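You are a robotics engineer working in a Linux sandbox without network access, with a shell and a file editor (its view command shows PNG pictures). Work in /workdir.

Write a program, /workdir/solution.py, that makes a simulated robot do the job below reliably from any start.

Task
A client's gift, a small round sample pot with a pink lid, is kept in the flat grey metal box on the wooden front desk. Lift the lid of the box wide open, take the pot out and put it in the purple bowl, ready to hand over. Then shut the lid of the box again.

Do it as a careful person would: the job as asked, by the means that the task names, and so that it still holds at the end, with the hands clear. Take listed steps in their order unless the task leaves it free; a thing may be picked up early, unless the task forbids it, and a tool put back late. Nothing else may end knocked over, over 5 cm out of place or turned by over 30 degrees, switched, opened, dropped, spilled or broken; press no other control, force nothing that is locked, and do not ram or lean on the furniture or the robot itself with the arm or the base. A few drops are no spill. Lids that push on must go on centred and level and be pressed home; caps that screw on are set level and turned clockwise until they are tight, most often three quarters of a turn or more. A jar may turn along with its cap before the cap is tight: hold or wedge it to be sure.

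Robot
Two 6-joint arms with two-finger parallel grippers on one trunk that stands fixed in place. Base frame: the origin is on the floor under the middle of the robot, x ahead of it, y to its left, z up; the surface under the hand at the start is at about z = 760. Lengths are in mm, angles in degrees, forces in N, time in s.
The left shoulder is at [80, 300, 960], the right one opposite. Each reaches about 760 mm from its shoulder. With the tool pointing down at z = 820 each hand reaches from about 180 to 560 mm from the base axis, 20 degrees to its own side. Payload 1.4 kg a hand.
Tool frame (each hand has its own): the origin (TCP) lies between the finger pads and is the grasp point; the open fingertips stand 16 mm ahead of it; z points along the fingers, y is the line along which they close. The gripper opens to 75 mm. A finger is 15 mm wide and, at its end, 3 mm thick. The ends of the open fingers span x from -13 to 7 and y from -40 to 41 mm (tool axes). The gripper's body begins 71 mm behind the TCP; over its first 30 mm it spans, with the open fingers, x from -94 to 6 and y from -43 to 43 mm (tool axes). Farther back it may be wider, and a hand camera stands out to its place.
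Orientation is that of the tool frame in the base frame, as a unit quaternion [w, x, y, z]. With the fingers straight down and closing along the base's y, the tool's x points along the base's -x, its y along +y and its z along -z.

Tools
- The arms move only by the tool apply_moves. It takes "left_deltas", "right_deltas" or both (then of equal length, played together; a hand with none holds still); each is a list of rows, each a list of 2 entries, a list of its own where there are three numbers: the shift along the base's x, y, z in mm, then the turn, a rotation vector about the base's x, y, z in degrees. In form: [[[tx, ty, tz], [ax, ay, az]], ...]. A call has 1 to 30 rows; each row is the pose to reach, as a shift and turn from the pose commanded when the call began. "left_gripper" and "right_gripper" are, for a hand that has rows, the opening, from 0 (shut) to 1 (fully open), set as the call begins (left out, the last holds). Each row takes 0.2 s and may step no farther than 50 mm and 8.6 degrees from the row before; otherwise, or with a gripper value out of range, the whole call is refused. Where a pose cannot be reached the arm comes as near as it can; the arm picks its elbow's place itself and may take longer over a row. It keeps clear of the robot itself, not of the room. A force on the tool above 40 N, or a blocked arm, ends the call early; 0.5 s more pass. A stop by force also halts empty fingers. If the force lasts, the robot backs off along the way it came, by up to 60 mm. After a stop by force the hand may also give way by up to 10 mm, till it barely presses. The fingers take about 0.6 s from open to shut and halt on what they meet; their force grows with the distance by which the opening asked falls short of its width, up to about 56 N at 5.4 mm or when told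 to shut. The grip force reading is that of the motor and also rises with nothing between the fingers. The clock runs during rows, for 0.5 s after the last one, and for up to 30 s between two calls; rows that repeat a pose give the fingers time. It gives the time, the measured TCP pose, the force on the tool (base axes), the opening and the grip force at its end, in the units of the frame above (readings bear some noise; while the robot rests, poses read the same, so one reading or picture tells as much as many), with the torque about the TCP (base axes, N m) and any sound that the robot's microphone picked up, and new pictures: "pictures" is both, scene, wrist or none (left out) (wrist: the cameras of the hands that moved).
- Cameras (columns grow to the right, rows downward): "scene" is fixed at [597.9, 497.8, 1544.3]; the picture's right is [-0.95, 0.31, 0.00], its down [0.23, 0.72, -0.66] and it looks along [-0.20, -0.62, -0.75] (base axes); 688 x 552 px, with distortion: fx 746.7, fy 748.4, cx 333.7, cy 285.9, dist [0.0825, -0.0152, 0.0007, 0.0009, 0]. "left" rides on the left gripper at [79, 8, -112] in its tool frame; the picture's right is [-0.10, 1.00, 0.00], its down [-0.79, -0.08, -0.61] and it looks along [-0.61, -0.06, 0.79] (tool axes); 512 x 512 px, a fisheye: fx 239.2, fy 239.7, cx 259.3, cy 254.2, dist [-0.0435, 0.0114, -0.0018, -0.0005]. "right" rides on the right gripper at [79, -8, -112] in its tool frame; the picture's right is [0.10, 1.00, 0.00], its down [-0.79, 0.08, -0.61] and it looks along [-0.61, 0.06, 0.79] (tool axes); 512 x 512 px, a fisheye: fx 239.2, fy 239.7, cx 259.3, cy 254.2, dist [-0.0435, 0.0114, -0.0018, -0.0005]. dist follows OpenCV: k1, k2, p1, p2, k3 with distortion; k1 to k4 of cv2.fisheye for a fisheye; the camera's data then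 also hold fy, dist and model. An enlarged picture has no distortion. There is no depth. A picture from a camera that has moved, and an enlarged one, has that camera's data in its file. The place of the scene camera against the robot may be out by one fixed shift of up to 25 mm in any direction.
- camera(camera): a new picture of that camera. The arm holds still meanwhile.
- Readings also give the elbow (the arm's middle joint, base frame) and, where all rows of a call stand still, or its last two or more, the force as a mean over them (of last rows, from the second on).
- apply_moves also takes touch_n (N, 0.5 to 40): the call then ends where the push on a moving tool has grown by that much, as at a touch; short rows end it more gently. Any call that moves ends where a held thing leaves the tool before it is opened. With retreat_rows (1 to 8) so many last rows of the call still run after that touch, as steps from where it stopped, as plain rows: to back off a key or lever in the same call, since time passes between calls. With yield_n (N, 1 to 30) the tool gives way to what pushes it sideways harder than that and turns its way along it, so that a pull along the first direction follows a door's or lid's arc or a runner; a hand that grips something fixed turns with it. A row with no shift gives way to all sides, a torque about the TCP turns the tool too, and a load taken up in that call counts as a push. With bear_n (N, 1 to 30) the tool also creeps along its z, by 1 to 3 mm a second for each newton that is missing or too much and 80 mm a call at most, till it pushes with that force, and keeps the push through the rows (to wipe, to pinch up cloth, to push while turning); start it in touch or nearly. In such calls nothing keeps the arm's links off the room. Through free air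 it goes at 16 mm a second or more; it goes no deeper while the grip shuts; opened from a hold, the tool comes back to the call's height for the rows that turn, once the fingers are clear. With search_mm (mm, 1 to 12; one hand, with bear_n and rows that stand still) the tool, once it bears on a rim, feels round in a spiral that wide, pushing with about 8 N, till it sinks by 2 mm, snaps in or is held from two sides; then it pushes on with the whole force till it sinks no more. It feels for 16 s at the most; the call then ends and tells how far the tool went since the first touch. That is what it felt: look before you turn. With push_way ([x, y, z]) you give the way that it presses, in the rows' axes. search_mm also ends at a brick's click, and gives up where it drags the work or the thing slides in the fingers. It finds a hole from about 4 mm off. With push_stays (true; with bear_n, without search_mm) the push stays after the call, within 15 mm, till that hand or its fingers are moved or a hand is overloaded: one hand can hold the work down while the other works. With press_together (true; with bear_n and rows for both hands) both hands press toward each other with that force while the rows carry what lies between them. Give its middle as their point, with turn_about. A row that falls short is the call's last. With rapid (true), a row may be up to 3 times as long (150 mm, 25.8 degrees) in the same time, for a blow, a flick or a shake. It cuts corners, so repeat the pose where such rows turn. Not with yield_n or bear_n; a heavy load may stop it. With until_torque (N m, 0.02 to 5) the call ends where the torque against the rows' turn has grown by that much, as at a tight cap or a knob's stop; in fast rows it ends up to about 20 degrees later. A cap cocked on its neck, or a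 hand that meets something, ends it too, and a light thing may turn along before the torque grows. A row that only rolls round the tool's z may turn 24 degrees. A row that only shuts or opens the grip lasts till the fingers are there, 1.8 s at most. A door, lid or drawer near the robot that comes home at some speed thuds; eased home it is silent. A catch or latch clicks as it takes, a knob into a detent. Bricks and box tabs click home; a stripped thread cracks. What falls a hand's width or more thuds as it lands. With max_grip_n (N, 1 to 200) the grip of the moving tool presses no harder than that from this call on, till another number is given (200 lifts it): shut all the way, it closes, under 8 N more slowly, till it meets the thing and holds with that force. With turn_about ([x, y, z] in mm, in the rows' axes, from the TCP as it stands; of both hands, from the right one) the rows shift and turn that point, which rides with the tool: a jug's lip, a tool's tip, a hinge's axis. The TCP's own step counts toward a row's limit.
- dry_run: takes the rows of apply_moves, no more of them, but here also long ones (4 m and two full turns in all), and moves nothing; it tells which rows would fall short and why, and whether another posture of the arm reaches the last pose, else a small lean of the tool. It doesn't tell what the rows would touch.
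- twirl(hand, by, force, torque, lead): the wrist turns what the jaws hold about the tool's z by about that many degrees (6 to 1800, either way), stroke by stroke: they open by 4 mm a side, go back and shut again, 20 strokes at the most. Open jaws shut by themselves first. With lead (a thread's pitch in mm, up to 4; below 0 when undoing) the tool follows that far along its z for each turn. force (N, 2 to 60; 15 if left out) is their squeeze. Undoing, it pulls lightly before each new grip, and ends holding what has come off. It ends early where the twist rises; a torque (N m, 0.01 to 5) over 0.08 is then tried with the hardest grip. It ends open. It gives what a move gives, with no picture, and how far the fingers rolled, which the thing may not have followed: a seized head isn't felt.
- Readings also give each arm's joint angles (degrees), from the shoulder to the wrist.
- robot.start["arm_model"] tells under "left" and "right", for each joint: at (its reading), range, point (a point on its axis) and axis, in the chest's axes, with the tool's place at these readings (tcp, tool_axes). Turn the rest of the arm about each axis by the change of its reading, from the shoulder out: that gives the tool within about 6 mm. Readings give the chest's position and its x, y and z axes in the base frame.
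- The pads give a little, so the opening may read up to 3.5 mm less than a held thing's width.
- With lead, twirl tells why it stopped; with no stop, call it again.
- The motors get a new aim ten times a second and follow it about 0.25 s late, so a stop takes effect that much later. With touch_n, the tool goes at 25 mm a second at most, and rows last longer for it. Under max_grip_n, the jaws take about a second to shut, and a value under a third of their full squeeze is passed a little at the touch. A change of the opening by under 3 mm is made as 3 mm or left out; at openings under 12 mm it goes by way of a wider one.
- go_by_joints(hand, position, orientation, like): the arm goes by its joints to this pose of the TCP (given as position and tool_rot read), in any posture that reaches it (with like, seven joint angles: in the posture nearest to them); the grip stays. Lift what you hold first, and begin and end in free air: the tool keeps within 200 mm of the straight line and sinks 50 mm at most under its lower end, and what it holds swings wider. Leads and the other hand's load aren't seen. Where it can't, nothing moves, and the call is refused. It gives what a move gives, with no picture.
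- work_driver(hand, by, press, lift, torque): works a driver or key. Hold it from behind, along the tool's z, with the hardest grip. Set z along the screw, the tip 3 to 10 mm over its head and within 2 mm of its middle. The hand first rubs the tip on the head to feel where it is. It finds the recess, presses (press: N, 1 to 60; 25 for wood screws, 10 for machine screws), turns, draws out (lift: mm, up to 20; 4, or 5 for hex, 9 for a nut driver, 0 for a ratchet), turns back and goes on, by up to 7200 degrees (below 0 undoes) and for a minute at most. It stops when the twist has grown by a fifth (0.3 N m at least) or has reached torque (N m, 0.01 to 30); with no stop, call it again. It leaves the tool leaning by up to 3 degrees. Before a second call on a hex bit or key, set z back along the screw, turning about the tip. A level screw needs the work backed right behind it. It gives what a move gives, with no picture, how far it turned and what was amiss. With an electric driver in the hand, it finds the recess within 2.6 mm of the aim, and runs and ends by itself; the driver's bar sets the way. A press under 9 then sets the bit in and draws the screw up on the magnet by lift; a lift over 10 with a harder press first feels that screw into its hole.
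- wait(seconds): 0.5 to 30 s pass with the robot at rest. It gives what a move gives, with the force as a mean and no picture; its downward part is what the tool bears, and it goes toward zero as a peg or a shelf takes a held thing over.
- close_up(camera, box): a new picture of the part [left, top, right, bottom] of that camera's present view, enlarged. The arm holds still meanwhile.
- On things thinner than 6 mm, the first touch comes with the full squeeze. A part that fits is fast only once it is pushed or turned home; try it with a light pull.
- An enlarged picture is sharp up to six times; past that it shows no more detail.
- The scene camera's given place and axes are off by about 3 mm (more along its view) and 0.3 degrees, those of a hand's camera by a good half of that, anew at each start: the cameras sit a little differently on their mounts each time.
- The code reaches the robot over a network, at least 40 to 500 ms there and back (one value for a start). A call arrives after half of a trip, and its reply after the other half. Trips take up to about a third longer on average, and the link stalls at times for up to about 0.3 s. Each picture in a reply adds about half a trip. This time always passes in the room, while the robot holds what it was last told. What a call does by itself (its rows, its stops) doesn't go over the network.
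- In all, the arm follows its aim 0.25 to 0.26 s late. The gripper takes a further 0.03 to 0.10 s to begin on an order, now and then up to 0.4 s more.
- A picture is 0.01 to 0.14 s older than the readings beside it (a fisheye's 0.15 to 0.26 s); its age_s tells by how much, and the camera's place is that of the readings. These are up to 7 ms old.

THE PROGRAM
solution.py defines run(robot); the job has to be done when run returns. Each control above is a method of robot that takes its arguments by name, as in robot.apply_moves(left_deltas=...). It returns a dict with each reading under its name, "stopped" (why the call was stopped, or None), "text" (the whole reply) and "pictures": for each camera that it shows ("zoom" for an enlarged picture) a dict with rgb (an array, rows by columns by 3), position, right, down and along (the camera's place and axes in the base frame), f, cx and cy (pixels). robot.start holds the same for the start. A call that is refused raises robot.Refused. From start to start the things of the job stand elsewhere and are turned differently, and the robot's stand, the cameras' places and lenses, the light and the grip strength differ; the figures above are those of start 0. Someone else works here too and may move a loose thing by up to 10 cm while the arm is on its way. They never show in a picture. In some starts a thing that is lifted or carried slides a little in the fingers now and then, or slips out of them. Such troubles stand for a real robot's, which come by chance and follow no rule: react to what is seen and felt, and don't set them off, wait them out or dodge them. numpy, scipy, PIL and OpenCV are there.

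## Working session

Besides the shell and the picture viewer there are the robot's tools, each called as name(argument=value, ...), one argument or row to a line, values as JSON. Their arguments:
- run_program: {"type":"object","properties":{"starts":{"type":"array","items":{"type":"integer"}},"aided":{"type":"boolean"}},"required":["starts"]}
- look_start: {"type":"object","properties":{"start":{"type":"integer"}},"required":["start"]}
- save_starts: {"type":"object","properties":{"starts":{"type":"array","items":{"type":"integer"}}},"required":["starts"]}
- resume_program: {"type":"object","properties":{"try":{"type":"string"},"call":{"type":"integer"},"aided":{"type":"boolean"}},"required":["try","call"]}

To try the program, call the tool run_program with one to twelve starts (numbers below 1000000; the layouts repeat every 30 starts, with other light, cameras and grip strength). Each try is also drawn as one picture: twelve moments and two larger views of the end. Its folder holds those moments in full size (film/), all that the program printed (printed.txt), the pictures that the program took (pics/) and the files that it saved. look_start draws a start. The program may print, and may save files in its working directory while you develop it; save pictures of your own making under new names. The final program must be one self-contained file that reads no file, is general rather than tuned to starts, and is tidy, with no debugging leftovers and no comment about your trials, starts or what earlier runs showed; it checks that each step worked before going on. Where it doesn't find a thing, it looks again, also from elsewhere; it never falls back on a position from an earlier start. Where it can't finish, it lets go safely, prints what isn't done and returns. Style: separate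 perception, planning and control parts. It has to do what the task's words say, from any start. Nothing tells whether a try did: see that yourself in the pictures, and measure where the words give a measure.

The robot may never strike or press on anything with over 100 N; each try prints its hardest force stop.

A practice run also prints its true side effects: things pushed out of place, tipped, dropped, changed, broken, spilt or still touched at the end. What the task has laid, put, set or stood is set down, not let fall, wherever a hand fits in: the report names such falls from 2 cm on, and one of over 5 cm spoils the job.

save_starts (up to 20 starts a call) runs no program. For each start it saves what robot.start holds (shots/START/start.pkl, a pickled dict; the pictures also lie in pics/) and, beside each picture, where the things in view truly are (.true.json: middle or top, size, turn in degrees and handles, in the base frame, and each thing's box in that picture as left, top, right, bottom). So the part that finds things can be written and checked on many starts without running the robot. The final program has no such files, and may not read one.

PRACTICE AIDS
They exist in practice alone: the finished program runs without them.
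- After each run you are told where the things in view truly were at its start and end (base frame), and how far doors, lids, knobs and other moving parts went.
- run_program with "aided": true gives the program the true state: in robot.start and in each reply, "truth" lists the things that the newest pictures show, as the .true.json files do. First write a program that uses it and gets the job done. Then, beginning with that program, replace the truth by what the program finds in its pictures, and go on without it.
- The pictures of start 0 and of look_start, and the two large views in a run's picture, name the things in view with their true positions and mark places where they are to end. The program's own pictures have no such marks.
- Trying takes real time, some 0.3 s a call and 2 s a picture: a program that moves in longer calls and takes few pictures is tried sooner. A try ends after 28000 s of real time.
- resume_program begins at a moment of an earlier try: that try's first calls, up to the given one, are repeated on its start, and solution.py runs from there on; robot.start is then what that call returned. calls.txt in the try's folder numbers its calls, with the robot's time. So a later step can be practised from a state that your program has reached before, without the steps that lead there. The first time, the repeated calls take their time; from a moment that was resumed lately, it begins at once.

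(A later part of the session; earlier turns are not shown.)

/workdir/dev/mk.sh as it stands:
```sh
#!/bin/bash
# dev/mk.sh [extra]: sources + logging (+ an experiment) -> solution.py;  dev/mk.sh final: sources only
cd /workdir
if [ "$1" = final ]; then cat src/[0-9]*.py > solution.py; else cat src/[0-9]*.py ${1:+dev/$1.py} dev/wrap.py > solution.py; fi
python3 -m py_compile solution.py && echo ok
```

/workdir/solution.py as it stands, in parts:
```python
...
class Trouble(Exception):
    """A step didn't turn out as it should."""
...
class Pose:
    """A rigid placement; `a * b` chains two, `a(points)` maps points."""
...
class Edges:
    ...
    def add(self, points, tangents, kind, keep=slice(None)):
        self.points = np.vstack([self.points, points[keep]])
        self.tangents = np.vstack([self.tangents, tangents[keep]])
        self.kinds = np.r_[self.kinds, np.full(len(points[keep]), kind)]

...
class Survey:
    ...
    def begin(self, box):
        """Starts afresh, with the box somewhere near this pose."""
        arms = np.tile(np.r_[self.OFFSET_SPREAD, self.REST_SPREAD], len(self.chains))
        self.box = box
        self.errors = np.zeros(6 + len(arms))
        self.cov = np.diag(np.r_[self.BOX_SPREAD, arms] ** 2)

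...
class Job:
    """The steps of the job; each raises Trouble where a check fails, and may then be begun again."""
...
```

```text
truly, at the start (base frame, mm): cash box lid middle [478.0, 121.0, 836.0], turned to -0.0 degrees (shut 0.0, open 105.0); mask bowl middle [490.0, -210.0, 788.0], turned -16.0 degrees; tube of hand cream middle [470.0, 350.0, 825.0], turned -100.0 degrees; gift card middle [370.0, -310.0, 760.0], turned -100.0 degrees; body tape measure middle [366.0, 350.0, 768.0], turned -180.0 degrees; receipt printer feed button middle [599.0, -325.0, 891.0], slid to -0.0 (shut 0.0, open 2.0); cash box middle [480.0, 121.0, 786.0], turned -90.0 degrees; card reader middle [484.0, 88.0, 804.0], turned 180.0 degrees; dust cloth middle [412.0, 548.0, 763.0], its own corners [[322.0, 660.0, 763.0], [299.0, 464.0, 764.0], [496.0, 440.0, 764.0], [519.0, 636.0, 764.0]], 100% lying open; receipt printer middle [670.0, -280.0, 824.0], turned -90.0 degrees; receipt printer paper lid middle [695.0, -280.0, 879.0], turned to -0.0 degrees (shut 0.0, open 95.0); front desk right top drawer middle [440.0, -450.0, 621.0], slid to 0.0 (shut 0.0, open 343.0); aroma diffuser power switch middle [575.0, -546.0, 786.0], turned to -7.0 degrees (shut -7.0, open 7.0); aroma diffuser lid middle [653.0, -520.0, 879.0], turned to -0.0 degrees (shut 0.0, open 100.0); tissue box middle [720.0, 320.0, 796.0], turned -88.0 degrees; aroma diffuser middle [646.0, -520.0, 815.0], turned -90.0 degrees
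truly, at the end (base frame, mm): cash box lid middle [478.0, 125.0, 836.0], turned to -0.0 degrees (shut 0.0, open 105.0); sample pot of cream middle [487.0, -211.0, 773.0], turned 144.0 degrees; mask bowl middle [490.0, -210.0, 788.0], turned -15.0 degrees; tube of hand cream middle [470.0, 350.0, 825.0], turned -100.0 degrees; body tape measure middle [366.0, 350.0, 768.0], turned -180.0 degrees; gift card middle [370.0, -310.0, 760.0], turned -100.0 degrees; receipt printer feed button middle [599.0, -325.0, 891.0], slid to -0.0 (shut 0.0, open 2.0); cash box middle [480.0, 125.0, 786.0], turned -91.0 degrees; dust cloth middle [412.0, 548.0, 763.0], its own corners [[322.0, 660.0, 763.0], [299.0, 464.0, 764.0], [496.0, 440.0, 764.0], [519.0, 636.0, 764.0]], 100% lying open; receipt printer paper lid middle [695.0, -280.0, 879.0], turned to -0.0 degrees (shut 0.0, open 95.0); receipt printer middle [670.0, -280.0, 824.0], turned -90.0 degrees; jar of night cream middle [696.0, 348.0, 1185.0], turned -75.0 degrees; jar of sugar scrub middle [698.0, 267.0, 1185.0], turned -74.0 degrees; lid of the jar of night cream middle [696.0, 348.0, 1208.0], turned -75.0 degrees; aroma diffuser lid middle [653.0, -520.0, 879.0], turned to -0.0 degrees (shut 0.0, open 100.0); jar of night cream middle [697.0, 428.0, 1185.0], turned -83.0 degrees
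truly, parts that move: cash box lid turns from 0 (shut) to 105 (open) degrees: -0 at the start, -0 to 105 on the way, -0 at the end; receipt printer feed button slides from 0 (shut) to 2 (open) mm: -0 at the start, -0 to -0 on the way, -0 at the end; receipt printer paper lid turns from 0 (shut) to 95 (open) degrees: -0 at the start, -0 to -0 on the way, -0 at the end; front desk right top drawer slides from 0 (shut) to 343 (open) mm: 0 at the start, 0 to 0 on the way, 0 at the end; aroma diffuser power switch turns from -7 (shut) to 7 (open) degrees: -7 at the start, -7 to -7 on the way, -7 at the end; aroma diffuser lid turns from 0 (shut) to 100 (open) degrees: -0 at the start, -0 to -0 on the way, -0 at the end; front desk left top drawer slides from 0 (shut) to 343 (open) mm: 0 at the start, 0 to 0 on the way, 0 at the end; card reader five key slides from 0 (shut) to 2 (open) mm: -0 at the start, -0 to -0 on the way, -0 at the end

start 70: the program ran to its end; ended at 261 s after 193 calls; force stops 0; side effects: none; picture: runs/035_start70/film.png
truly, at the start (base frame, mm): cash box lid middle [578.0, 71.0, 836.0], turned to -0.0 degrees (shut 0.0, open 105.0); mask bowl middle [556.0, -183.0, 788.0], turned 68.0 degrees; body tape measure middle [466.0, 300.0, 768.0], turned -180.0 degrees; gift card middle [470.0, -360.0, 760.0], turned -100.0 degrees; tube of hand cream middle [570.0, 300.0, 825.0], turned -100.0 degrees; dust cloth middle [512.0, 498.0, 763.0], its own corners [[422.0, 610.0, 763.0], [399.0, 414.0, 764.0], [596.0, 390.0, 764.0], [619.0, 586.0, 764.0]], 100% lying open; cash box middle [580.0, 71.0, 786.0], turned -90.0 degrees; front desk left top drawer middle [540.0, 440.0, 621.0], slid to 0.0 (shut 0.0, open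 343.0); card reader middle [584.0, 38.0, 804.0], turned 180.0 degrees; front desk right top drawer middle [540.0, -500.0, 621.0], slid to 0.0 (shut 0.0, open 343.0); receipt printer middle [770.0, -330.0, 824.0], turned -90.0 degrees; receipt printer paper lid middle [795.0, -330.0, 879.0], turned to -0.0 degrees (shut 0.0, open 95.0); aroma diffuser power switch middle [675.0, -596.0, 786.0], turned to -7.0 degrees (shut -7.0, open 7.0); tissue box middle [820.0, 270.0, 796.0], turned -88.0 degrees; aroma diffuser lid middle [753.0, -570.0, 879.0], turned to -0.0 degrees (shut 0.0, open 100.0); aroma diffuser middle [746.0, -570.0, 815.0], turned -90.0 degrees
truly, at the end (base frame, mm): cash box lid middle [577.0, 73.0, 836.0], turned to -0.0 degrees (shut 0.0, open 105.0); sample pot of cream middle [554.0, -184.0, 773.0], turned 156.0 degrees; mask bowl middle [556.0, -183.0, 788.0], turned 68.0 degrees; body tape measure middle [466.0, 300.0, 768.0], turned -180.0 degrees; gift card middle [470.0, -360.0, 760.0], turned -100.0 degrees; tube of hand cream middle [570.0, 300.0, 825.0], turned -100.0 degrees; dust cloth middle [512.0, 498.0, 763.0], its own corners [[422.0, 610.0, 763.0], [399.0, 414.0, 764.0], [596.0, 390.0, 764.0], [619.0, 586.0, 764.0]], 100% lying open; cash box middle [580.0, 73.0, 786.0], turned -90.0 degrees; receipt printer middle [770.0, -330.0, 824.0], turned -90.0 degrees; receipt printer paper lid middle [795.0, -330.0, 879.0], turned to -0.0 degrees (shut 0.0, open 95.0); front desk left top drawer middle [540.0, 440.0, 621.0], slid to 0.0 (shut 0.0, open 343.0)
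truly, parts that move: cash box lid turns from 0 (shut) to 105 (open) degrees: -0 at the start, -0 to 105 on the way, -0 at the end; front desk left top drawer slides from 0 (shut) to 343 (open) mm: 0 at the start, 0 to 0 on the way, 0 at the end; front desk right top drawer slides from 0 (shut) to 343 (open) mm: 0 at the start, 0 to 0 on the way, 0 at the end; receipt printer paper lid turns from 0 (shut) to 95 (open) degrees: -0 at the start, -0 to -0 on the way, -0 at the end; aroma diffuser power switch turns from -7 (shut) to 7 (open) degrees: -7 at the start, -7 to -7 on the way, -7 at the end; aroma diffuser lid turns from 0 (shut) to 100 (open) degrees: -0 at the start, -0 to -0 on the way, -0 at the end; card reader five key slides from 0 (shut) to 2 (open) mm: -0 at the start, -0 to -0 on the way, -0 at the end; card reader enter key slides from 0 (shut) to 2 (open) mm: -0 at the start, -0 to -0 on the way, -0 at the end

start 71: the program ran to its end; ended at 261 s after 186 calls; force stops 0; side effects: none; picture: runs/035_start71/film.png
truly, at the start (base frame, mm): cash box lid middle [578.0, 121.0, 836.0], turned to -0.0 degrees (shut 0.0, open 105.0); mask bowl middle [542.0, -210.0, 788.0], turned 1.0 degrees; gift card middle [470.0, -310.0, 760.0], turned -100.0 degrees; body tape measure middle [466.0, 350.0, 768.0], turned -180.0 degrees; tube of hand cream middle [570.0, 350.0, 825.0], turned -100.0 degrees; cash box middle [580.0, 121.0, 786.0], turned -90.0 degrees; dust cloth middle [512.0, 548.0, 763.0], its own corners [[422.0, 660.0, 763.0], [399.0, 464.0, 764.0], [596.0, 440.0, 764.0], [619.0, 636.0, 764.0]], 100% lying open; receipt printer feed button middle [699.0, -325.0, 891.0], slid to -0.0 (shut 0.0, open 2.0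); card reader middle [584.0, 88.0, 804.0], turned 180.0 degrees; front desk right top drawer middle [540.0, -450.0, 621.0], slid to 0.0 (shut 0.0, open 343.0); front desk left top drawer middle [540.0, 490.0, 621.0], slid to 0.0 (shut 0.0, open 343.0); receipt printer middle [770.0, -280.0, 824.0], turned -90.0 degrees; aroma diffuser power switch middle [675.0, -546.0, 786.0], turned to -7.0 degrees (shut -7.0, open 7.0); receipt printer paper lid middle [795.0, -280.0, 879.0], turned to -0.0 degrees (shut 0.0, open 95.0); aroma diffuser lid middle [753.0, -520.0, 879.0], turned to -0.0 degrees (shut 0.0, open 100.0); aroma diffuser middle [746.0, -520.0, 815.0], turned -90.0 degrees
truly, at the end (base frame, mm): cash box lid middle [578.0, 122.0, 836.0], turned to -0.0 degrees (shut 0.0, open 105.0); sample pot of cream middle [539.0, -211.0, 773.0], turned 146.0 degrees; mask bowl middle [542.0, -210.0, 788.0], turned 1.0 degrees; body tape measure middle [466.0, 350.0, 768.0], turned -180.0 degrees; gift card middle [470.0, -310.0, 760.0], turned -100.0 degrees; tube of hand cream middle [570.0, 350.0, 825.0], turned -100.0 degrees; receipt printer feed button middle [699.0, -325.0, 891.0], slid to -0.0 (shut 0.0, open 2.0); dust cloth middle [512.0, 548.0, 763.0], its own corners [[422.0, 660.0, 763.0], [399.0, 464.0, 764.0], [596.0, 440.0, 764.0], [619.0, 636.0, 764.0]], 100% lying open; cash box middle [581.0, 122.0, 786.0], turned -90.0 degrees; receipt printer middle [770.0, -280.0, 824.0], turned -90.0 degrees; receipt printer paper lid middle [795.0, -280.0, 879.0], turned to -0.0 degrees (shut 0.0, open 95.0); front desk right top drawer middle [540.0, -450.0, 621.0], slid to 0.0 (shut 0.0, open 343.0); aroma diffuser power switch middle [675.0, -546.0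, 786.0], turned to -7.0 degrees (shut -7.0, open 7.0); front desk left top drawer middle [540.0, 490.0, 621.0], slid to 0.0 (shut 0.0, open 343.0); jar of night cream middle [796.0, 348.0, 1185.0], turned -75.0 degrees; aroma diffuser lid middle [753.0, -520.0, 879.0], turned to -0.0 degrees (shut 0.0, open 100.0)
truly, parts that move: cash box lid turns from 0 (shut) to 105 (open) degrees: -0 at the start, -0 to 105 on the way, -0 at the end; receipt printer feed button slides from 0 (shut) to 2 (open) mm: -0 at the start, -0 to -0 on the way, -0 at the end; front desk right top drawer slides from 0 (shut) to 343 (open) mm: 0 at the start, 0 to 0 on the way, 0 at the end; front desk left top drawer slides from 0 (shut) to 343 (open) mm: 0 at the start, 0 to 0 on the way, 0 at the end; aroma diffuser power switch turns from -7 (shut) to 7 (open) degrees: -7 at the start, -7 to -7 on the way, -7 at the end; receipt printer paper lid turns from 0 (shut) to 95 (open) degrees: -0 at the start, -0 to -0 on the way, -0 at the end; aroma diffuser lid turns from 0 (shut) to 100 (open) degrees: -0 at the start, -0 to -0 on the way, -0 at the end; card reader enter key slides from 0 (shut) to 2 (open) mm: -0 at the start, -0 to -0 on the way, -0 at the end

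start 72: the program ran to its end; ended at 306 s after 187 calls; force stops 0; side effects: none; picture: runs/035_start72/film.png
truly, at the start (base frame, mm): cash box lid middle [528.0, 121.0, 836.0], turned to -0.0 degrees (shut 0.0, open 105.0); mask bowl middle [462.0, -107.0, 788.0], turned -95.0 degrees; gift card middle [420.0, -310.0, 760.0], turned -100.0 degrees; body tape measure middle [416.0, 350.0, 768.0], turned -180.0 degrees; tube of hand cream middle [520.0, 350.0, 825.0], turned -100.0 degrees; cash box middle [530.0, 121.0, 786.0], turned -90.0 degrees; receipt printer feed button middle [649.0, -325.0, 891.0], slid to -0.0 (shut 0.0, open 2.0); card reader middle [534.0, 88.0, 804.0], turned 180.0 degrees; dust cloth middle [462.0, 548.0, 763.0], its own corners [[372.0, 660.0, 763.0], [349.0, 464.0, 764.0], [546.0, 440.0, 764.0], [569.0, 636.0, 764.0]], 100% lying open; receipt printer middle [720.0, -280.0, 824.0], turned -90.0 degrees; aroma diffuser power switch middle [625.0, -546.0, 786.0], turned to -7.0 degrees (shut -7.0, open 7.0); receipt printer paper lid middle [745.0, -280.0, 879.0], turned to -0.0 degrees (shut 0.0, open 95.0); aroma diffuser lid middle [703.0, -520.0, 879.0], turned to -0.0 degrees (shut 0.0, open 100.0); aroma diffuser middle [696.0, -520.0, 815.0], turned -90.0 degrees; tissue box middle [770.0, 320.0, 796.0], turned -88.0 degrees
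truly, at the end (base frame, mm): cash box lid middle [528.0, 126.0, 836.0], turned to -0.0 degrees (shut 0.0, open 105.0); sample pot of cream middle [437.0, -156.0, 773.0], turned 175.0 degrees; mask bowl middle [442.0, -153.0, 788.0], turned -94.0 degrees; tube of hand cream middle [520.0, 350.0, 825.0], turned -100.0 degrees; body tape measure middle [416.0, 350.0, 768.0], turned -180.0 degrees; gift card middle [420.0, -310.0, 760.0], turned -100.0 degrees; dust cloth middle [462.0, 548.0, 763.0], its own corners [[372.0, 660.0, 763.0], [349.0, 464.0, 764.0], [546.0, 440.0, 764.0], [569.0, 636.0, 764.0]], 100% lying open; cash box middle [530.0, 126.0, 786.0], turned -91.0 degrees; receipt printer paper lid middle [745.0, -280.0, 879.0], turned to -0.0 degrees (shut 0.0, open 95.0); receipt printer middle [720.0, -280.0, 824.0], turned -90.0 degrees; jar of night cream middle [746.0, 348.0, 1185.0], turned -75.0 degrees; aroma diffuser power switch middle [625.0, -546.0, 786.0], turned to -7.0 degrees (shut -7.0, open 7.0); aroma diffuser lid middle [703.0, -520.0, 879.0], turned to -0.0 degrees (shut 0.0, open 100.0); tube of foot balm middle [733.0, -339.0, 1225.0], turned -85.0 degrees; jar of sugar scrub middle [748.0, 267.0, 1185.0], turned -74.0 degrees; tube of sun cream middle [732.0, -206.0, 1225.0], turned -92.0 degrees
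truly, parts that move: cash box lid turns from 0 (shut) to 105 (open) degrees: -0 at the start, -0 to 105 on the way, -0 at the end; receipt printer feed button slides from 0 (shut) to 2 (open) mm: -0 at the start, -0 to -0 on the way, -0 at the end; aroma diffuser power switch turns from -7 (shut) to 7 (open) degrees: -7 at the start, -7 to -7 on the way, -7 at the end; receipt printer paper lid turns from 0 (shut) to 95 (open) degrees: -0 at the start, -0 to -0 on the way, -0 at the end; aroma diffuser lid turns from 0 (shut) to 100 (open) degrees: -0 at the start, -0 to -0 on the way, -0 at the end; front desk right top drawer slides from 0 (shut) to 343 (open) mm: 0 at the start, 0 to 0 on the way, 0 at the end; front desk left top drawer slides from 0 (shut) to 343 (open) mm: 0 at the start, 0 to 0 on the way, 0 at the end; card reader enter key slides from 0 (shut) to 2 (open) mm: -0 at the start, -0 to -0 on the way, -0 at the end

start 73: the program ran to its end; ended at 337 s after 230 calls; force stops 0; side effects: none; picture: runs/035_start73/film.png
truly, at the start (base frame, mm): cash box lid middle [478.0, 171.0, 836.0], turned to -0.0 degrees (shut 0.0, open 105.0); mask bowl middle [382.0, -56.0, 788.0], turned -114.0 degrees; gift card middle [370.0, -260.0, 760.0], turned -100.0 degrees; tube of hand cream middle [470.0, 400.0, 825.0], turned -100.0 degrees; body tape measure middle [366.0, 400.0, 768.0], turned -180.0 degrees; cash box middle [480.0, 171.0, 786.0], turned -90.0 degrees; receipt printer feed button middle [599.0, -275.0, 891.0], slid to -0.0 (shut 0.0, open 2.0); card reader middle [484.0, 138.0, 804.0], turned 180.0 degrees; aroma diffuser power switch middle [575.0, -496.0, 786.0], turned to -7.0 degrees (shut -7.0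, open 7.0); receipt printer middle [670.0, -230.0, 824.0], turned -90.0 degrees; aroma diffuser lid middle [653.0, -470.0, 879.0], turned to -0.0 degrees (shut 0.0, open 100.0); receipt printer paper lid middle [695.0, -230.0, 879.0], turned to -0.0 degrees (shut 0.0, open 95.0); aroma diffuser middle [646.0, -470.0, 815.0], turned -90.0 degrees; dust cloth middle [412.0, 598.0, 763.0], its own corners [[322.0, 710.0, 763.0], [299.0, 514.0, 764.0], [496.0, 490.0, 764.0], [519.0, 686.0, 764.0]], 100% lying open; tissue box middle [720.0, 370.0, 796.0], turned -88.0 degrees; jar of sugar scrub middle [698.0, 317.0, 1185.0], turned -74.0 degrees
truly, at the end (base frame, mm): cash box lid middle [479.0, 175.0, 836.0], turned to -0.0 degrees (shut 0.0, open 105.0); sample pot of cream middle [378.0, -60.0, 773.0], turned 174.0 degrees; mask bowl middle [382.0, -56.0, 788.0], turned -113.0 degrees; tube of hand cream middle [470.0, 400.0, 825.0], turned -100.0 degrees; gift card middle [370.0, -260.0, 760.0], turned -100.0 degrees; receipt printer feed button middle [599.0, -275.0, 891.0], slid to -0.0 (shut 0.0, open 2.0); body tape measure middle [366.0, 400.0, 768.0], turned -180.0 degrees; cash box middle [481.0, 175.0, 786.0], turned -91.0 degrees; aroma diffuser lid middle [653.0, -470.0, 879.0], turned to -0.0 degrees (shut 0.0, open 100.0); receipt printer paper lid middle [695.0, -230.0, 879.0], turned to -0.0 degrees (shut 0.0, open 95.0); aroma diffuser power switch middle [575.0, -496.0, 786.0], turned to -7.0 degrees (shut -7.0, open 7.0); receipt printer middle [670.0, -230.0, 824.0], turned -90.0 degrees; jar of sugar scrub middle [698.0, 317.0, 1185.0], turned -74.0 degrees; jar of night cream middle [696.0, 398.0, 1185.0], turned -75.0 degrees; dust cloth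 middle [412.0, 598.0, 763.0], its own corners [[322.0, 710.0, 763.0], [299.0, 514.0, 764.0], [496.0, 490.0, 764.0], [519.0, 686.0, 764.0]], 100% lying open; jar of sugar scrub middle [697.0, 236.0, 1185.0], turned -78.0 degrees
truly, parts that move: cash box lid turns from 0 (shut) to 105 (open) degrees: -0 at the start, -0 to 105 on the way, -0 at the end; receipt printer feed button slides from 0 (shut) to 2 (open) mm: -0 at the start, -0 to -0 on the way, -0 at the end; aroma diffuser power switch turns from -7 (shut) to 7 (open) degrees: -7 at the start, -7 to -7 on the way, -7 at the end; aroma diffuser lid turns from 0 (shut) to 100 (open) degrees: -0 at the start, -0 to -0 on the way, -0 at the end; receipt printer paper lid turns from 0 (shut) to 95 (open) degrees: -0 at the start, -0 to -0 on the way, -0 at the end; front desk right top drawer slides from 0 (shut) to 343 (open) mm: 0 at the start, 0 to 0 on the way, 0 at the end; front desk left top drawer slides from 0 (shut) to 343 (open) mm: 0 at the start, 0 to 0 on the way, 0 at the end; card reader five key slides from 0 (shut) to 2 (open) mm: -0 at the start, -0 to -0 on the way, -0 at the end
Trouble: the fingers missed the pot

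start 74: the program ran to its end; ended at 291 s after 186 calls; force stops 0; side effects: none; picture: runs/035_start74/film.png
truly, at the start (base frame, mm): cash box lid middle [528.0, 121.0, 836.0], turned to -0.0 degrees (shut 0.0, open 105.0); mask bowl middle [542.0, -114.0, 788.0], turned -61.0 degrees; gift card middle [420.0, -310.0, 760.0], turned -100.0 degrees; body tape measure middle [416.0, 350.0, 768.0], turned -180.0 degrees; tube of hand cream middle [520.0, 350.0, 825.0], turned -100.0 degrees; cash box middle [530.0, 121.0, 786.0], turned -90.0 degrees; receipt printer feed button middle [649.0, -325.0, 891.0], slid to -0.0 (shut 0.0, open 2.0); card reader middle [534.0, 88.0, 804.0], turned 180.0 degrees; dust cloth middle [462.0, 548.0, 763.0], its own corners [[372.0, 660.0, 763.0], [349.0, 464.0, 764.0], [546.0, 440.0, 764.0], [569.0, 636.0, 764.0]], 100% lying open; receipt printer middle [720.0, -280.0, 824.0], turned -90.0 degrees; aroma diffuser power switch middle [625.0, -546.0, 786.0], turned to -7.0 degrees (shut -7.0, open 7.0); receipt printer paper lid middle [745.0, -280.0, 879.0], turned to -0.0 degrees (shut 0.0, open 95.0); aroma diffuser lid middle [703.0, -520.0, 879.0], turned to -0.0 degrees (shut 0.0, open 100.0); aroma diffuser middle [696.0, -520.0, 815.0], turned -90.0 degrees; tissue box middle [770.0, 320.0, 796.0], turned -88.0 degrees
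truly, at the end (base frame, mm): cash box lid middle [528.0, 125.0, 836.0], turned to -0.0 degrees (shut 0.0, open 105.0); sample pot of cream middle [541.0, -115.0, 773.0], turned 155.0 degrees; mask bowl middle [542.0, -114.0, 788.0], turned -61.0 degrees; tube of hand cream middle [520.0, 350.0, 825.0], turned -100.0 degrees; body tape measure middle [416.0, 350.0, 768.0], turned -180.0 degrees; gift card middle [420.0, -310.0, 760.0], turned -100.0 degrees; dust cloth middle [462.0, 548.0, 763.0], its own corners [[372.0, 660.0, 763.0], [349.0, 464.0, 764.0], [546.0, 440.0, 764.0], [569.0, 636.0, 764.0]], 100% lying open; cash box middle [530.0, 125.0, 786.0], turned -91.0 degrees; receipt printer paper lid middle [745.0, -280.0, 879.0], turned to -0.0 degrees (shut 0.0, open 95.0); receipt printer middle [720.0, -280.0, 824.0], turned -90.0 degrees; aroma diffuser power switch middle [625.0, -546.0, 786.0], turned to -7.0 degrees (shut -7.0, open 7.0); aroma diffuser lid middle [703.0, -520.0, 879.0], turned to -0.0 degrees (shut 0.0, open 100.0); jar of night cream middle [746.0, 348.0, 1185.0], turned -75.0 degrees; tube of foot balm middle [733.0, -339.0, 1225.0], turned -85.0 degrees; jar of sugar scrub middle [748.0, 267.0, 1185.0], turned -74.0 degrees; tube of sun cream middle [732.0, -206.0, 1225.0], turned -92.0 degrees
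truly, parts that move: cash box lid turns from 0 (shut) to 105 (open) degrees: -0 at the start, -0 to 105 on the way, -0 at the end; receipt printer feed button slides from 0 (shut) to 2 (open) mm: -0 at the start, -0 to -0 on the way, -0 at the end; aroma diffuser power switch turns from -7 (shut) to 7 (open) degrees: -7 at the start, -7 to -7 on the way, -7 at the end; receipt printer paper lid turns from 0 (shut) to 95 (open) degrees: -0 at the start, -0 to -0 on the way, -0 at the end; aroma diffuser lid turns from 0 (shut) to 100 (open) degrees: -0 at the start, -0 to -0 on the way, -0 at the end; front desk right top drawer slides from 0 (shut) to 343 (open) mm: 0 at the start, 0 to 0 on the way, 0 at the end; front desk left top drawer slides from 0 (shut) to 343 (open) mm: 0 at the start, 0 to 0 on the way, 0 at the end; card reader five key slides from 0 (shut) to 2 (open) mm: -0 at the start, -0 to -0 on the way, -0 at the end

start 75: the program ran to its end; ended at 252 s after 176 calls; force stops 0; side effects: none; picture: runs/035_start75/film.png
truly, at the start (base frame, mm): cash box lid middle [478.0, 121.0, 836.0], turned to -0.0 degrees (shut 0.0, open 105.0); mask bowl middle [434.0, -158.0, 788.0], turned 26.0 degrees; tube of hand cream middle [470.0, 350.0, 825.0], turned -100.0 degrees; gift card middle [370.0, -310.0, 760.0], turned -100.0 degrees; body tape measure middle [366.0, 350.0, 768.0], turned -180.0 degrees; receipt printer feed button middle [599.0, -325.0, 891.0], slid to -0.0 (shut 0.0, open 2.0); cash box middle [480.0, 121.0, 786.0], turned -90.0 degrees; card reader middle [484.0, 88.0, 804.0], turned 180.0 degrees; dust cloth middle [412.0, 548.0, 763.0], its own corners [[322.0, 660.0, 763.0], [299.0, 464.0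, 764.0], [496.0, 440.0, 764.0], [519.0, 636.0, 764.0]], 100% lying open; receipt printer middle [670.0, -280.0, 824.0], turned -90.0 degrees; receipt printer paper lid middle [695.0, -280.0, 879.0], turned to -0.0 degrees (shut 0.0, open 95.0); front desk right top drawer middle [440.0, -450.0, 621.0], slid to 0.0 (shut 0.0, open 343.0); aroma diffuser power switch middle [575.0, -546.0, 786.0], turned to -7.0 degrees (shut -7.0, open 7.0); front desk left top drawer middle [440.0, 490.0, 621.0], slid to 0.0 (shut 0.0, open 343.0); aroma diffuser lid middle [653.0, -520.0, 879.0], turned to -0.0 degrees (shut 0.0, open 100.0); tissue box middle [720.0, 320.0, 796.0], turned -88.0 degrees
truly, at the end (base frame, mm): cash box lid middle [478.0, 122.0, 836.0], turned to -0.0 degrees (shut 0.0, open 105.0); sample pot of cream middle [434.0, -159.0, 773.0], turned 158.0 degrees; mask bowl middle [434.0, -158.0, 788.0], turned 26.0 degrees; tube of hand cream middle [470.0, 350.0, 825.0], turned -100.0 degrees; body tape measure middle [366.0, 350.0, 768.0], turned -180.0 degrees; gift card middle [370.0, -310.0, 760.0], turned -100.0 degrees; receipt printer feed button middle [599.0, -325.0, 891.0], slid to -0.0 (shut 0.0, open 2.0); cash box middle [481.0, 122.0, 786.0], turned -90.0 degrees; dust cloth middle [412.0, 548.0, 763.0], its own corners [[322.0, 660.0, 763.0], [299.0, 464.0, 764.0], [496.0, 440.0, 764.0], [519.0, 636.0, 764.0]], 100% lying open; receipt printer paper lid middle [695.0, -280.0, 879.0], turned to -0.0 degrees (shut 0.0, open 95.0); receipt printer middle [670.0, -280.0, 824.0], turned -90.0 degrees; jar of night cream middle [696.0, 348.0, 1185.0], turned -75.0 degrees; jar of sugar scrub middle [698.0, 267.0, 1185.0], turned -74.0 degrees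; tube of foot balm middle [683.0, -339.0, 1225.0], turned -85.0 degrees; jar of night cream middle [697.0, 428.0, 1185.0], turned -83.0 degrees; aroma diffuser lid middle [653.0, -520.0, 879.0], turned to -0.0 degrees (shut 0.0, open 100.0)
truly, parts that move: cash box lid turns from 0 (shut) to 105 (open) degrees: -0 at the start, -0 to 105 on the way, -0 at the end; receipt printer feed button slides from 0 (shut) to 2 (open) mm: -0 at the start, -0 to -0 on the way, -0 at the end; receipt printer paper lid turns from 0 (shut) to 95 (open) degrees: -0 at the start, -0 to -0 on the way, -0 at the end; front desk right top drawer slides from 0 (shut) to 343 (open) mm: 0 at the start, 0 to 0 on the way, 0 at the end; aroma diffuser power switch turns from -7 (shut) to 7 (open) degrees: -7 at the start, -7 to -7 on the way, -7 at the end; front desk left top drawer slides from 0 (shut) to 343 (open) mm: 0 at the start, 0 to 0 on the way, 0 at the end; aroma diffuser lid turns from 0 (shut) to 100 (open) degrees: -0 at the start, -0 to -0 on the way, -0 at the end; card reader five key slides from 0 (shut) to 2 (open) mm: -0 at the start, -0 to -0 on the way, -0 at the end

start 76: the program ran to its end; ended at 258 s after 181 calls; force stops 0; side effects: none; picture: runs/035_start76/film.png
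truly, at the start (base frame, mm): cash box lid middle [478.0, 121.0, 836.0], turned to -0.0 degrees (shut 0.0, open 105.0); mask bowl middle [482.0, -84.0, 788.0], turned -82.0 degrees; tube of hand cream middle [470.0, 350.0, 825.0], turned -100.0 degrees; gift card middle [370.0, -310.0, 760.0], turned -100.0 degrees; body tape measure middle [366.0, 350.0, 768.0], turned -180.0 degrees; receipt printer feed button middle [599.0, -325.0, 891.0], slid to -0.0 (shut 0.0, open 2.0); cash box middle [480.0, 121.0, 786.0], turned -90.0 degrees; card reader middle [484.0, 88.0, 804.0], turned 180.0 degrees; dust cloth middle [412.0, 548.0, 763.0], its own corners [[322.0, 660.0, 763.0], [299.0, 464.0, 764.0], [496.0, 440.0, 764.0], [519.0, 636.0, 764.0]], 100% lying open; receipt printer middle [670.0, -280.0, 824.0], turned -90.0 degrees; receipt printer paper lid middle [695.0, -280.0, 879.0], turned to -0.0 degrees (shut 0.0, open 95.0); aroma diffuser power switch middle [575.0, -546.0, 786.0], turned to -7.0 degrees (shut -7.0, open 7.0); aroma diffuser lid middle [653.0, -520.0, 879.0], turned to -0.0 degrees (shut 0.0, open 100.0); tissue box middle [720.0, 320.0, 796.0], turned -88.0 degrees; aroma diffuser middle [646.0, -520.0, 815.0], turned -90.0 degrees; jar of sugar scrub middle [698.0, 267.0, 1185.0], turned -74.0 degrees
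truly, at the end (base frame, mm): cash box lid middle [478.0, 123.0, 836.0], turned to -0.0 degrees (shut 0.0, open 105.0); sample pot of cream middle [479.0, -83.0, 773.0], turned 138.0 degrees; mask bowl middle [482.0, -84.0, 788.0], turned -82.0 degrees; tube of hand cream middle [470.0, 350.0, 825.0], turned -100.0 degrees; body tape measure middle [366.0, 350.0, 768.0], turned -180.0 degrees; receipt printer feed button middle [599.0, -325.0, 891.0], slid to -0.0 (shut 0.0, open 2.0); gift card middle [370.0, -310.0, 760.0], turned -100.0 degrees; dust cloth middle [412.0, 548.0, 763.0], its own corners [[322.0, 660.0, 763.0], [299.0, 464.0, 764.0], [496.0, 440.0, 764.0], [519.0, 636.0, 764.0]], 100% lying open; cash box middle [480.0, 123.0, 786.0], turned -90.0 degrees; receipt printer paper lid middle [695.0, -280.0, 879.0], turned to -0.0 degrees (shut 0.0, open 95.0); receipt printer middle [670.0, -280.0, 824.0], turned -90.0 degrees; jar of night cream middle [696.0, 348.0, 1185.0], turned -75.0 degrees; tube of foot balm middle [683.0, -339.0, 1225.0], turned -85.0 degrees; aroma diffuser lid middle [653.0, -520.0, 879.0], turned to -0.0 degrees (shut 0.0, open 100.0); jar of sugar scrub middle [698.0, 267.0, 1185.0], turned -74.0 degrees; tube of sun cream middle [682.0, -206.0, 1225.0], turned -92.0 degrees
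truly, parts that move: cash box lid turns from 0 (shut) to 105 (open) degrees: -0 at the start, -0 to 105 on the way, -0 at the end; receipt printer feed button slides from 0 (shut) to 2 (open) mm: -0 at the start, -0 to -0 on the way, -0 at the end; receipt printer paper lid turns from 0 (shut) to 95 (open) degrees: -0 at the start, -0 to -0 on the way, -0 at the end; aroma diffuser power switch turns from -7 (shut) to 7 (open) degrees: -7 at the start, -7 to -7 on the way, -7 at the end; aroma diffuser lid turns from 0 (shut) to 100 (open) degrees: -0 at the start, -0 to -0 on the way, -0 at the end; front desk right top drawer slides from 0 (shut) to 343 (open) mm: 0 at the start, 0 to 0 on the way, 0 at the end; front desk left top drawer slides from 0 (shut) to 343 (open) mm: 0 at the start, 0 to 0 on the way, 0 at the end; card reader enter key slides from 0 (shut) to 2 (open) mm: -0 at the start, -0 to -0 on the way, -0 at the end

start 77: the program ran to its end; ended at 256 s after 182 calls; force stops 0; side effects: none; picture: runs/035_start77/film.png
truly, at the start (base frame, mm): cash box lid middle [478.0, 71.0, 836.0], turned to -0.0 degrees (shut 0.0, open 105.0); mask bowl middle [473.0, -229.0, 788.0], turned -100.0 degrees; tube of hand cream middle [470.0, 300.0, 825.0], turned -100.0 degrees; body tape measure middle [366.0, 300.0, 768.0], turned -180.0 degrees; gift card middle [370.0, -360.0, 760.0], turned -100.0 degrees; receipt printer feed button middle [599.0, -375.0, 891.0], slid to -0.0 (shut 0.0, open 2.0); dust cloth middle [412.0, 498.0, 763.0], its own corners [[322.0, 610.0, 763.0], [299.0, 414.0, 764.0], [496.0, 390.0, 764.0], [519.0, 586.0, 764.0]], 100% lying open; cash box middle [480.0, 71.0, 786.0], turned -90.0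 degrees; receipt printer middle [670.0, -330.0, 824.0], turned -90.0 degrees; receipt printer paper lid middle [695.0, -330.0, 879.0], turned to -0.0 degrees (shut 0.0, open 95.0); card reader middle [484.0, 38.0, 804.0], turned 180.0 degrees; front desk right top drawer middle [440.0, -500.0, 621.0], slid to 0.0 (shut 0.0, open 343.0); tissue box middle [720.0, 270.0, 796.0], turned -88.0 degrees; aroma diffuser power switch middle [575.0, -596.0, 786.0], turned to -7.0 degrees (shut -7.0, open 7.0); aroma diffuser lid middle [653.0, -570.0, 879.0], turned to -0.0 degrees (shut 0.0, open 100.0); aroma diffuser middle [646.0, -570.0, 815.0], turned -90.0 degrees
truly, at the end (base frame, mm): cash box lid middle [479.0, 74.0, 836.0], turned to -0.0 degrees (shut 0.0, open 105.0); sample pot of cream middle [471.0, -231.0, 773.0], turned 145.0 degrees; mask bowl middle [473.0, -229.0, 788.0], turned -100.0 degrees; tube of hand cream middle [470.0, 300.0, 825.0], turned -100.0 degrees; body tape measure middle [366.0, 300.0, 768.0], turned -180.0 degrees; gift card middle [370.0, -360.0, 760.0], turned -100.0 degrees; receipt printer feed button middle [599.0, -375.0, 891.0], slid to -0.0 (shut 0.0, open 2.0); dust cloth middle [412.0, 498.0, 763.0], its own corners [[322.0, 610.0, 763.0], [299.0, 414.0, 764.0], [496.0, 390.0, 764.0], [519.0, 586.0, 764.0]], 100% lying open; receipt printer paper lid middle [695.0, -330.0, 879.0], turned to -0.0 degrees (shut 0.0, open 95.0); receipt printer middle [670.0, -330.0, 824.0], turned -90.0 degrees; cash box middle [481.0, 74.0, 786.0], turned -90.0 degrees; jar of night cream middle [696.0, 298.0, 1185.0], turned -75.0 degrees; jar of night cream middle [697.0, 378.0, 1185.0], turned -83.0 degrees; tube of sun cream middle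 [682.0, -256.0, 1225.0], turned -92.0 degrees; tube of foot balm middle [683.0, -389.0, 1225.0], turned -85.0 degrees; lid of the jar of night cream middle [696.0, 298.0, 1208.0], turned -75.0 degrees
truly, parts that move: cash box lid turns from 0 (shut) to 105 (open) degrees: -0 at the start, -0 to 105 on the way, -0 at the end; receipt printer feed button slides from 0 (shut) to 2 (open) mm: -0 at the start, -0 to -0 on the way, -0 at the end; receipt printer paper lid turns from 0 (shut) to 95 (open) degrees: -0 at the start, -0 to -0 on the way, -0 at the end; front desk right top drawer slides from 0 (shut) to 343 (open) mm: 0 at the start, 0 to 0 on the way, 0 at the end; aroma diffuser power switch turns from -7 (shut) to 7 (open) degrees: -7 at the start, -7 to -7 on the way, -7 at the end; aroma diffuser lid turns from 0 (shut) to 100 (open) degrees: -0 at the start, -0 to -0 on the way, -0 at the end; front desk left top drawer slides from 0 (shut) to 343 (open) mm: 0 at the start, 0 to 0 on the way, 0 at the end; card reader five key slides from 0 (shut) to 2 (open) mm: -0 at the start, -0 to -0 on the way, -0 at the end
```

```bash
cd /workdir; sed -n '/pot_in_box t=/,/pick FAILED/p' runs/035_start73/dev.txt | head -24 | sed 's/ bowl \[[^]]*\]//; s/\.0\([],]\)/\1/g; s/piv \[[^]]*\] //' | cut -c1-130; echo; grep -o "^ *[0-9]* [a-z_]* t=.*bowl \[[^]]*\]" runs/035_start72/dev.txt | sed 's/ lid.*bowl/ bowl/' | uniq -f3; echo; grep -h "grip 0" runs/03[2-5]*/dev.txt | sed 's/axes z \[[^]]*\]//' | awk '{$1="";print}' | paste - - 
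```

```text
 107 pot_in_box t=146 lid 105.0 off [-15.1  -0.2   0.4] pot [461, 197, 803] tilt 15 gaps 75.0 0.0
 110   look [-4.2 -1.8  2.1 -0.2  0.   0.1] maha 1.0 share 0.74
 112   fit_bowl [4.7 0.  1.5] [ 0. -0. 10.] share 0.54 cpu 0.9
 115   look [-2.5 -4.7  2.  -0.5  0.9  0.4] maha 1.8 share 0.77
 118   follow_pot [ 0.1 -1.4  2.2] [-1.   2.5  9.6] share 0.87 cpu 0.6
 120   nudge [  1.   4.  13. -13.  -2.  -5.] [  1.   3.  13. -16.  -2.   0.] [-1.4  0.9 -8.1]
 123   follow_pot [ 1.1 -2.4  2. ] [-1.   2.5  9.6] share 0.84 cpu 0.6
 124   nudge [-1.  3.  0.  2. -1. -6.] [-0.  2.  2. -2. -0. -3.] [ 0.3 -0.9 -3.2]
 125   nudge [ 0. 15.  0.  0.  0.  0.] [ 0. 12.  9. -7. -1. -2.] [ -2.5  -3.  -16.7]
 126   nudge [0. 5. 0. 0. 0. 0.] [  0.  12. -13.  10.  -1.   1.] [-0.8 -0.6 -6.9]
 127   nudge [0. 3. 0. 0. 0. 0.] [-0.  0.  0. -1.  0. -0.] [0.3 0.2 0. ]
 128   nudge [0. 3. 0. 0. 0. 0.] [-0.  5.  4.  0.  0.  0.] [-1.7 -3.  -8.6]
 129   nudge [ -0. -44.  -0.  -0.  -0.  -0.] [ -2. -28.  -0.  -0.  -3.  -1.] [ 5.1  5.  30.7]
 129 pick FAILED Trouble('the fingers missed the pot') t=184 lid 105.0 off [-13.3   1.9   0.4] pot [461, 197, 803] tilt 15 gaps 75
 144 pot_in_box t=208 lid 105.0 off [-14.4   2.9   0.4] pot [461, 197, 803] tilt 15 gaps 75.0 68.5
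 147   look [ 0.5  1.2 -0.7  0.2 -0.4  0. ] maha 0.6 share 0.74
 149   fit_bowl [ 4.1 -0.6  2.1] [ 0. -0. 10.] share 0.45 cpu 0.9
 152   look [-2.7  1.4 -1.6 -0.3 -0.1 -0.2] maha 0.9 share 0.74
 155   follow_pot [ 1.5  2.4 -0.1] [-1.1  2.5  9.6] share 0.88 cpu 0.6
 157   nudge [ 2.  7.  9. -7.  5. -4.] [ 1.  9. -0. -7.  6.  0.] [ 1.  -0.3 -8. ]
 158   nudge [ 1. -2.  9. -1. -1. -4.] [ 1.  1.  9. -0.  1. -1.] [-2.4 -2.9 -6.5]
 161   follow_pot [ 1.   2.8 -0.2] [-1.1  2.5  9.6] share 0.82 cpu 0.6
 162   nudge [ 0. 13.  0.  0.  0.  0.] [ 1. 10.  2. -1.  2. -2.] [ -1.6  -2.4 -11.6]
 163   nudge [0. 7. 0. 0. 0. 0.] [ 0.  4.  5. -4. -1.  1.] [-1.2 -1.1 -7.1]

   7 find_box t=16 bowl [462.0, -107.0, 788.0]
  21 brace_box t=39 bowl [442.0, -153.0, 788.0]

 grip 0 elbow 45 tip-pot [1. 0.8 5.5]	 grip 0 elbow 47 tip-pot [-1.5 1.4 8.9]
 grip 0 elbow 45 tip-pot [-0.7 2.6 8.1]	 grip 0 elbow 43 tip-pot [ 0.1 -0.8 9. ]
 grip 0 elbow 48 tip-pot [-1. 4.1 9.6]	 grip 0 elbow 46 tip-pot [-1.1 0.2 7.5]
 grip 0 elbow 46 tip-pot [-1.3 3.8 7.4]	 grip 0 elbow 49 tip-pot [-3.7 1.5 6.5]
 grip 0 elbow 35 tip-pot [0.4 1.1 4.5]	 grip 0 elbow 43 tip-pot [0.4 2.8 7.6]
 grip 0 elbow 47 tip-pot [-0.7 0.8 9. ]	 grip 0 elbow 48 tip-pot [-0.2 -1.5 8.7]
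 grip 0 elbow 47 tip-pot [-1.7 6.9 5.4]	 grip 0 elbow 43 tip-pot [-0.8 -1.4 8.7]
 grip 0 elbow 51 tip-pot [-0. 0.4 9.5]	 grip 0 elbow 45 tip-pot [1.4 5.1 7.9]
 grip 0 elbow 43 tip-pot [-0.7 3.6 5.7]	 grip 0 elbow 49 tip-pot [-1.5 4.8 5.5]
 grip 0 elbow 47 tip-pot [-0.5 -3. 10.9]	 grip 0 elbow 45 tip-pot [-1.2 5.6 6.3]
 grip 0 elbow 46 tip-pot [-1.3 -2.2 5. ]	 grip 0 elbow 44 tip-pot [-3.1 5.8 5.8]
 grip 0 elbow 49 tip-pot [-0. 3.6 6.5]	 grip 0 elbow 47 tip-pot [-3.6 -0.5 7.9]
 grip 0 elbow 44 tip-pot [-0.2 -0. 11. ]	 grip 0 elbow 50 tip-pot [-1.5 2.3 8.4]
 grip 0 elbow 47 tip-pot [-4.6 1.8 7.3]	
```

```bash
cd /workdir && for f in src/*.py; do printf "%s: lead=%s trail=%s\n" $f "$(awk 'NF{exit}{n++}END{print n+0}' $f)" "$(tac $f | awk 'NF{exit}{n++}END{print n+0}')"; done
dev/mk.sh final; (python3 -m pyflakes solution.py; python3 -m pycodestyle --max-line-length=120 solution.py) 2>&1 | head; awk 'length>120{print FILENAME": "FNR}' solution.py
python3 - <<'EOF'
import ast,re
s=open('/workdir/solution.py').read();t=ast.parse(s)
names=set()
for n in ast.walk(t):
    if isinstance(n,(ast.FunctionDef,ast.ClassDef)):names.add(n.name)
    if isinstance(n,ast.Name) and isinstance(n.ctx,ast.Store):names.add(n.id)
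    if isinstance(n,ast.Attribute) and isinstance(n.ctx,ast.Store):names.add(n.attr)
    if isinstance(n,ast.arg):names.add(n.arg)
print([n for n in names if len(re.findall(r'\b'+n+r'\b',s))<2])
for f in ast.walk(t):
    if isinstance(f,ast.FunctionDef):
        loads={n.id for n in ast.walk(f) if isinstance(n,ast.Name) and isinstance(n.ctx,ast.Load)}
        st={n.id for n in ast.walk(f) if isinstance(n,ast.Name) and isinstance(n.ctx,ast.Store)}|{a.arg for a in f.args.args}
        if st-loads-{'_','self'}:print(f.name,st-loads-{'_','self'})
EOF
cat > dev/e22.py <<'EOF'


# ---- practice only: forget the box once it is open ----
_so=Job.swing_open
def so(self):
    _so(self);self.angle=None;self.survey.begin(Pose());raise Trouble('made up: box forgotten')
Job.swing_open=so
EOF
dev/mk.sh e22
```

```text
src/00_head.py: lead=0 trail=2
src/10_geometry.py: lead=0 trail=2
src/15_kinematics.py: lead=0 trail=0
src/20_view.py: lead=0 trail=2
src/25_edges.py: lead=2 trail=0
src/30_box.py: lead=2 trail=0
src/35_things.py: lead=2 trail=0
src/40_survey.py: lead=2 trail=0
src/50_plans.py: lead=2 trail=0
src/60_arm.py: lead=2 trail=0
src/70_job.py: lead=2 trail=0
ok
python3.13: No module named pyflakes
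python3.13: No module named pycodestyle
['__call__', '__mul__', 'run']
ok
```

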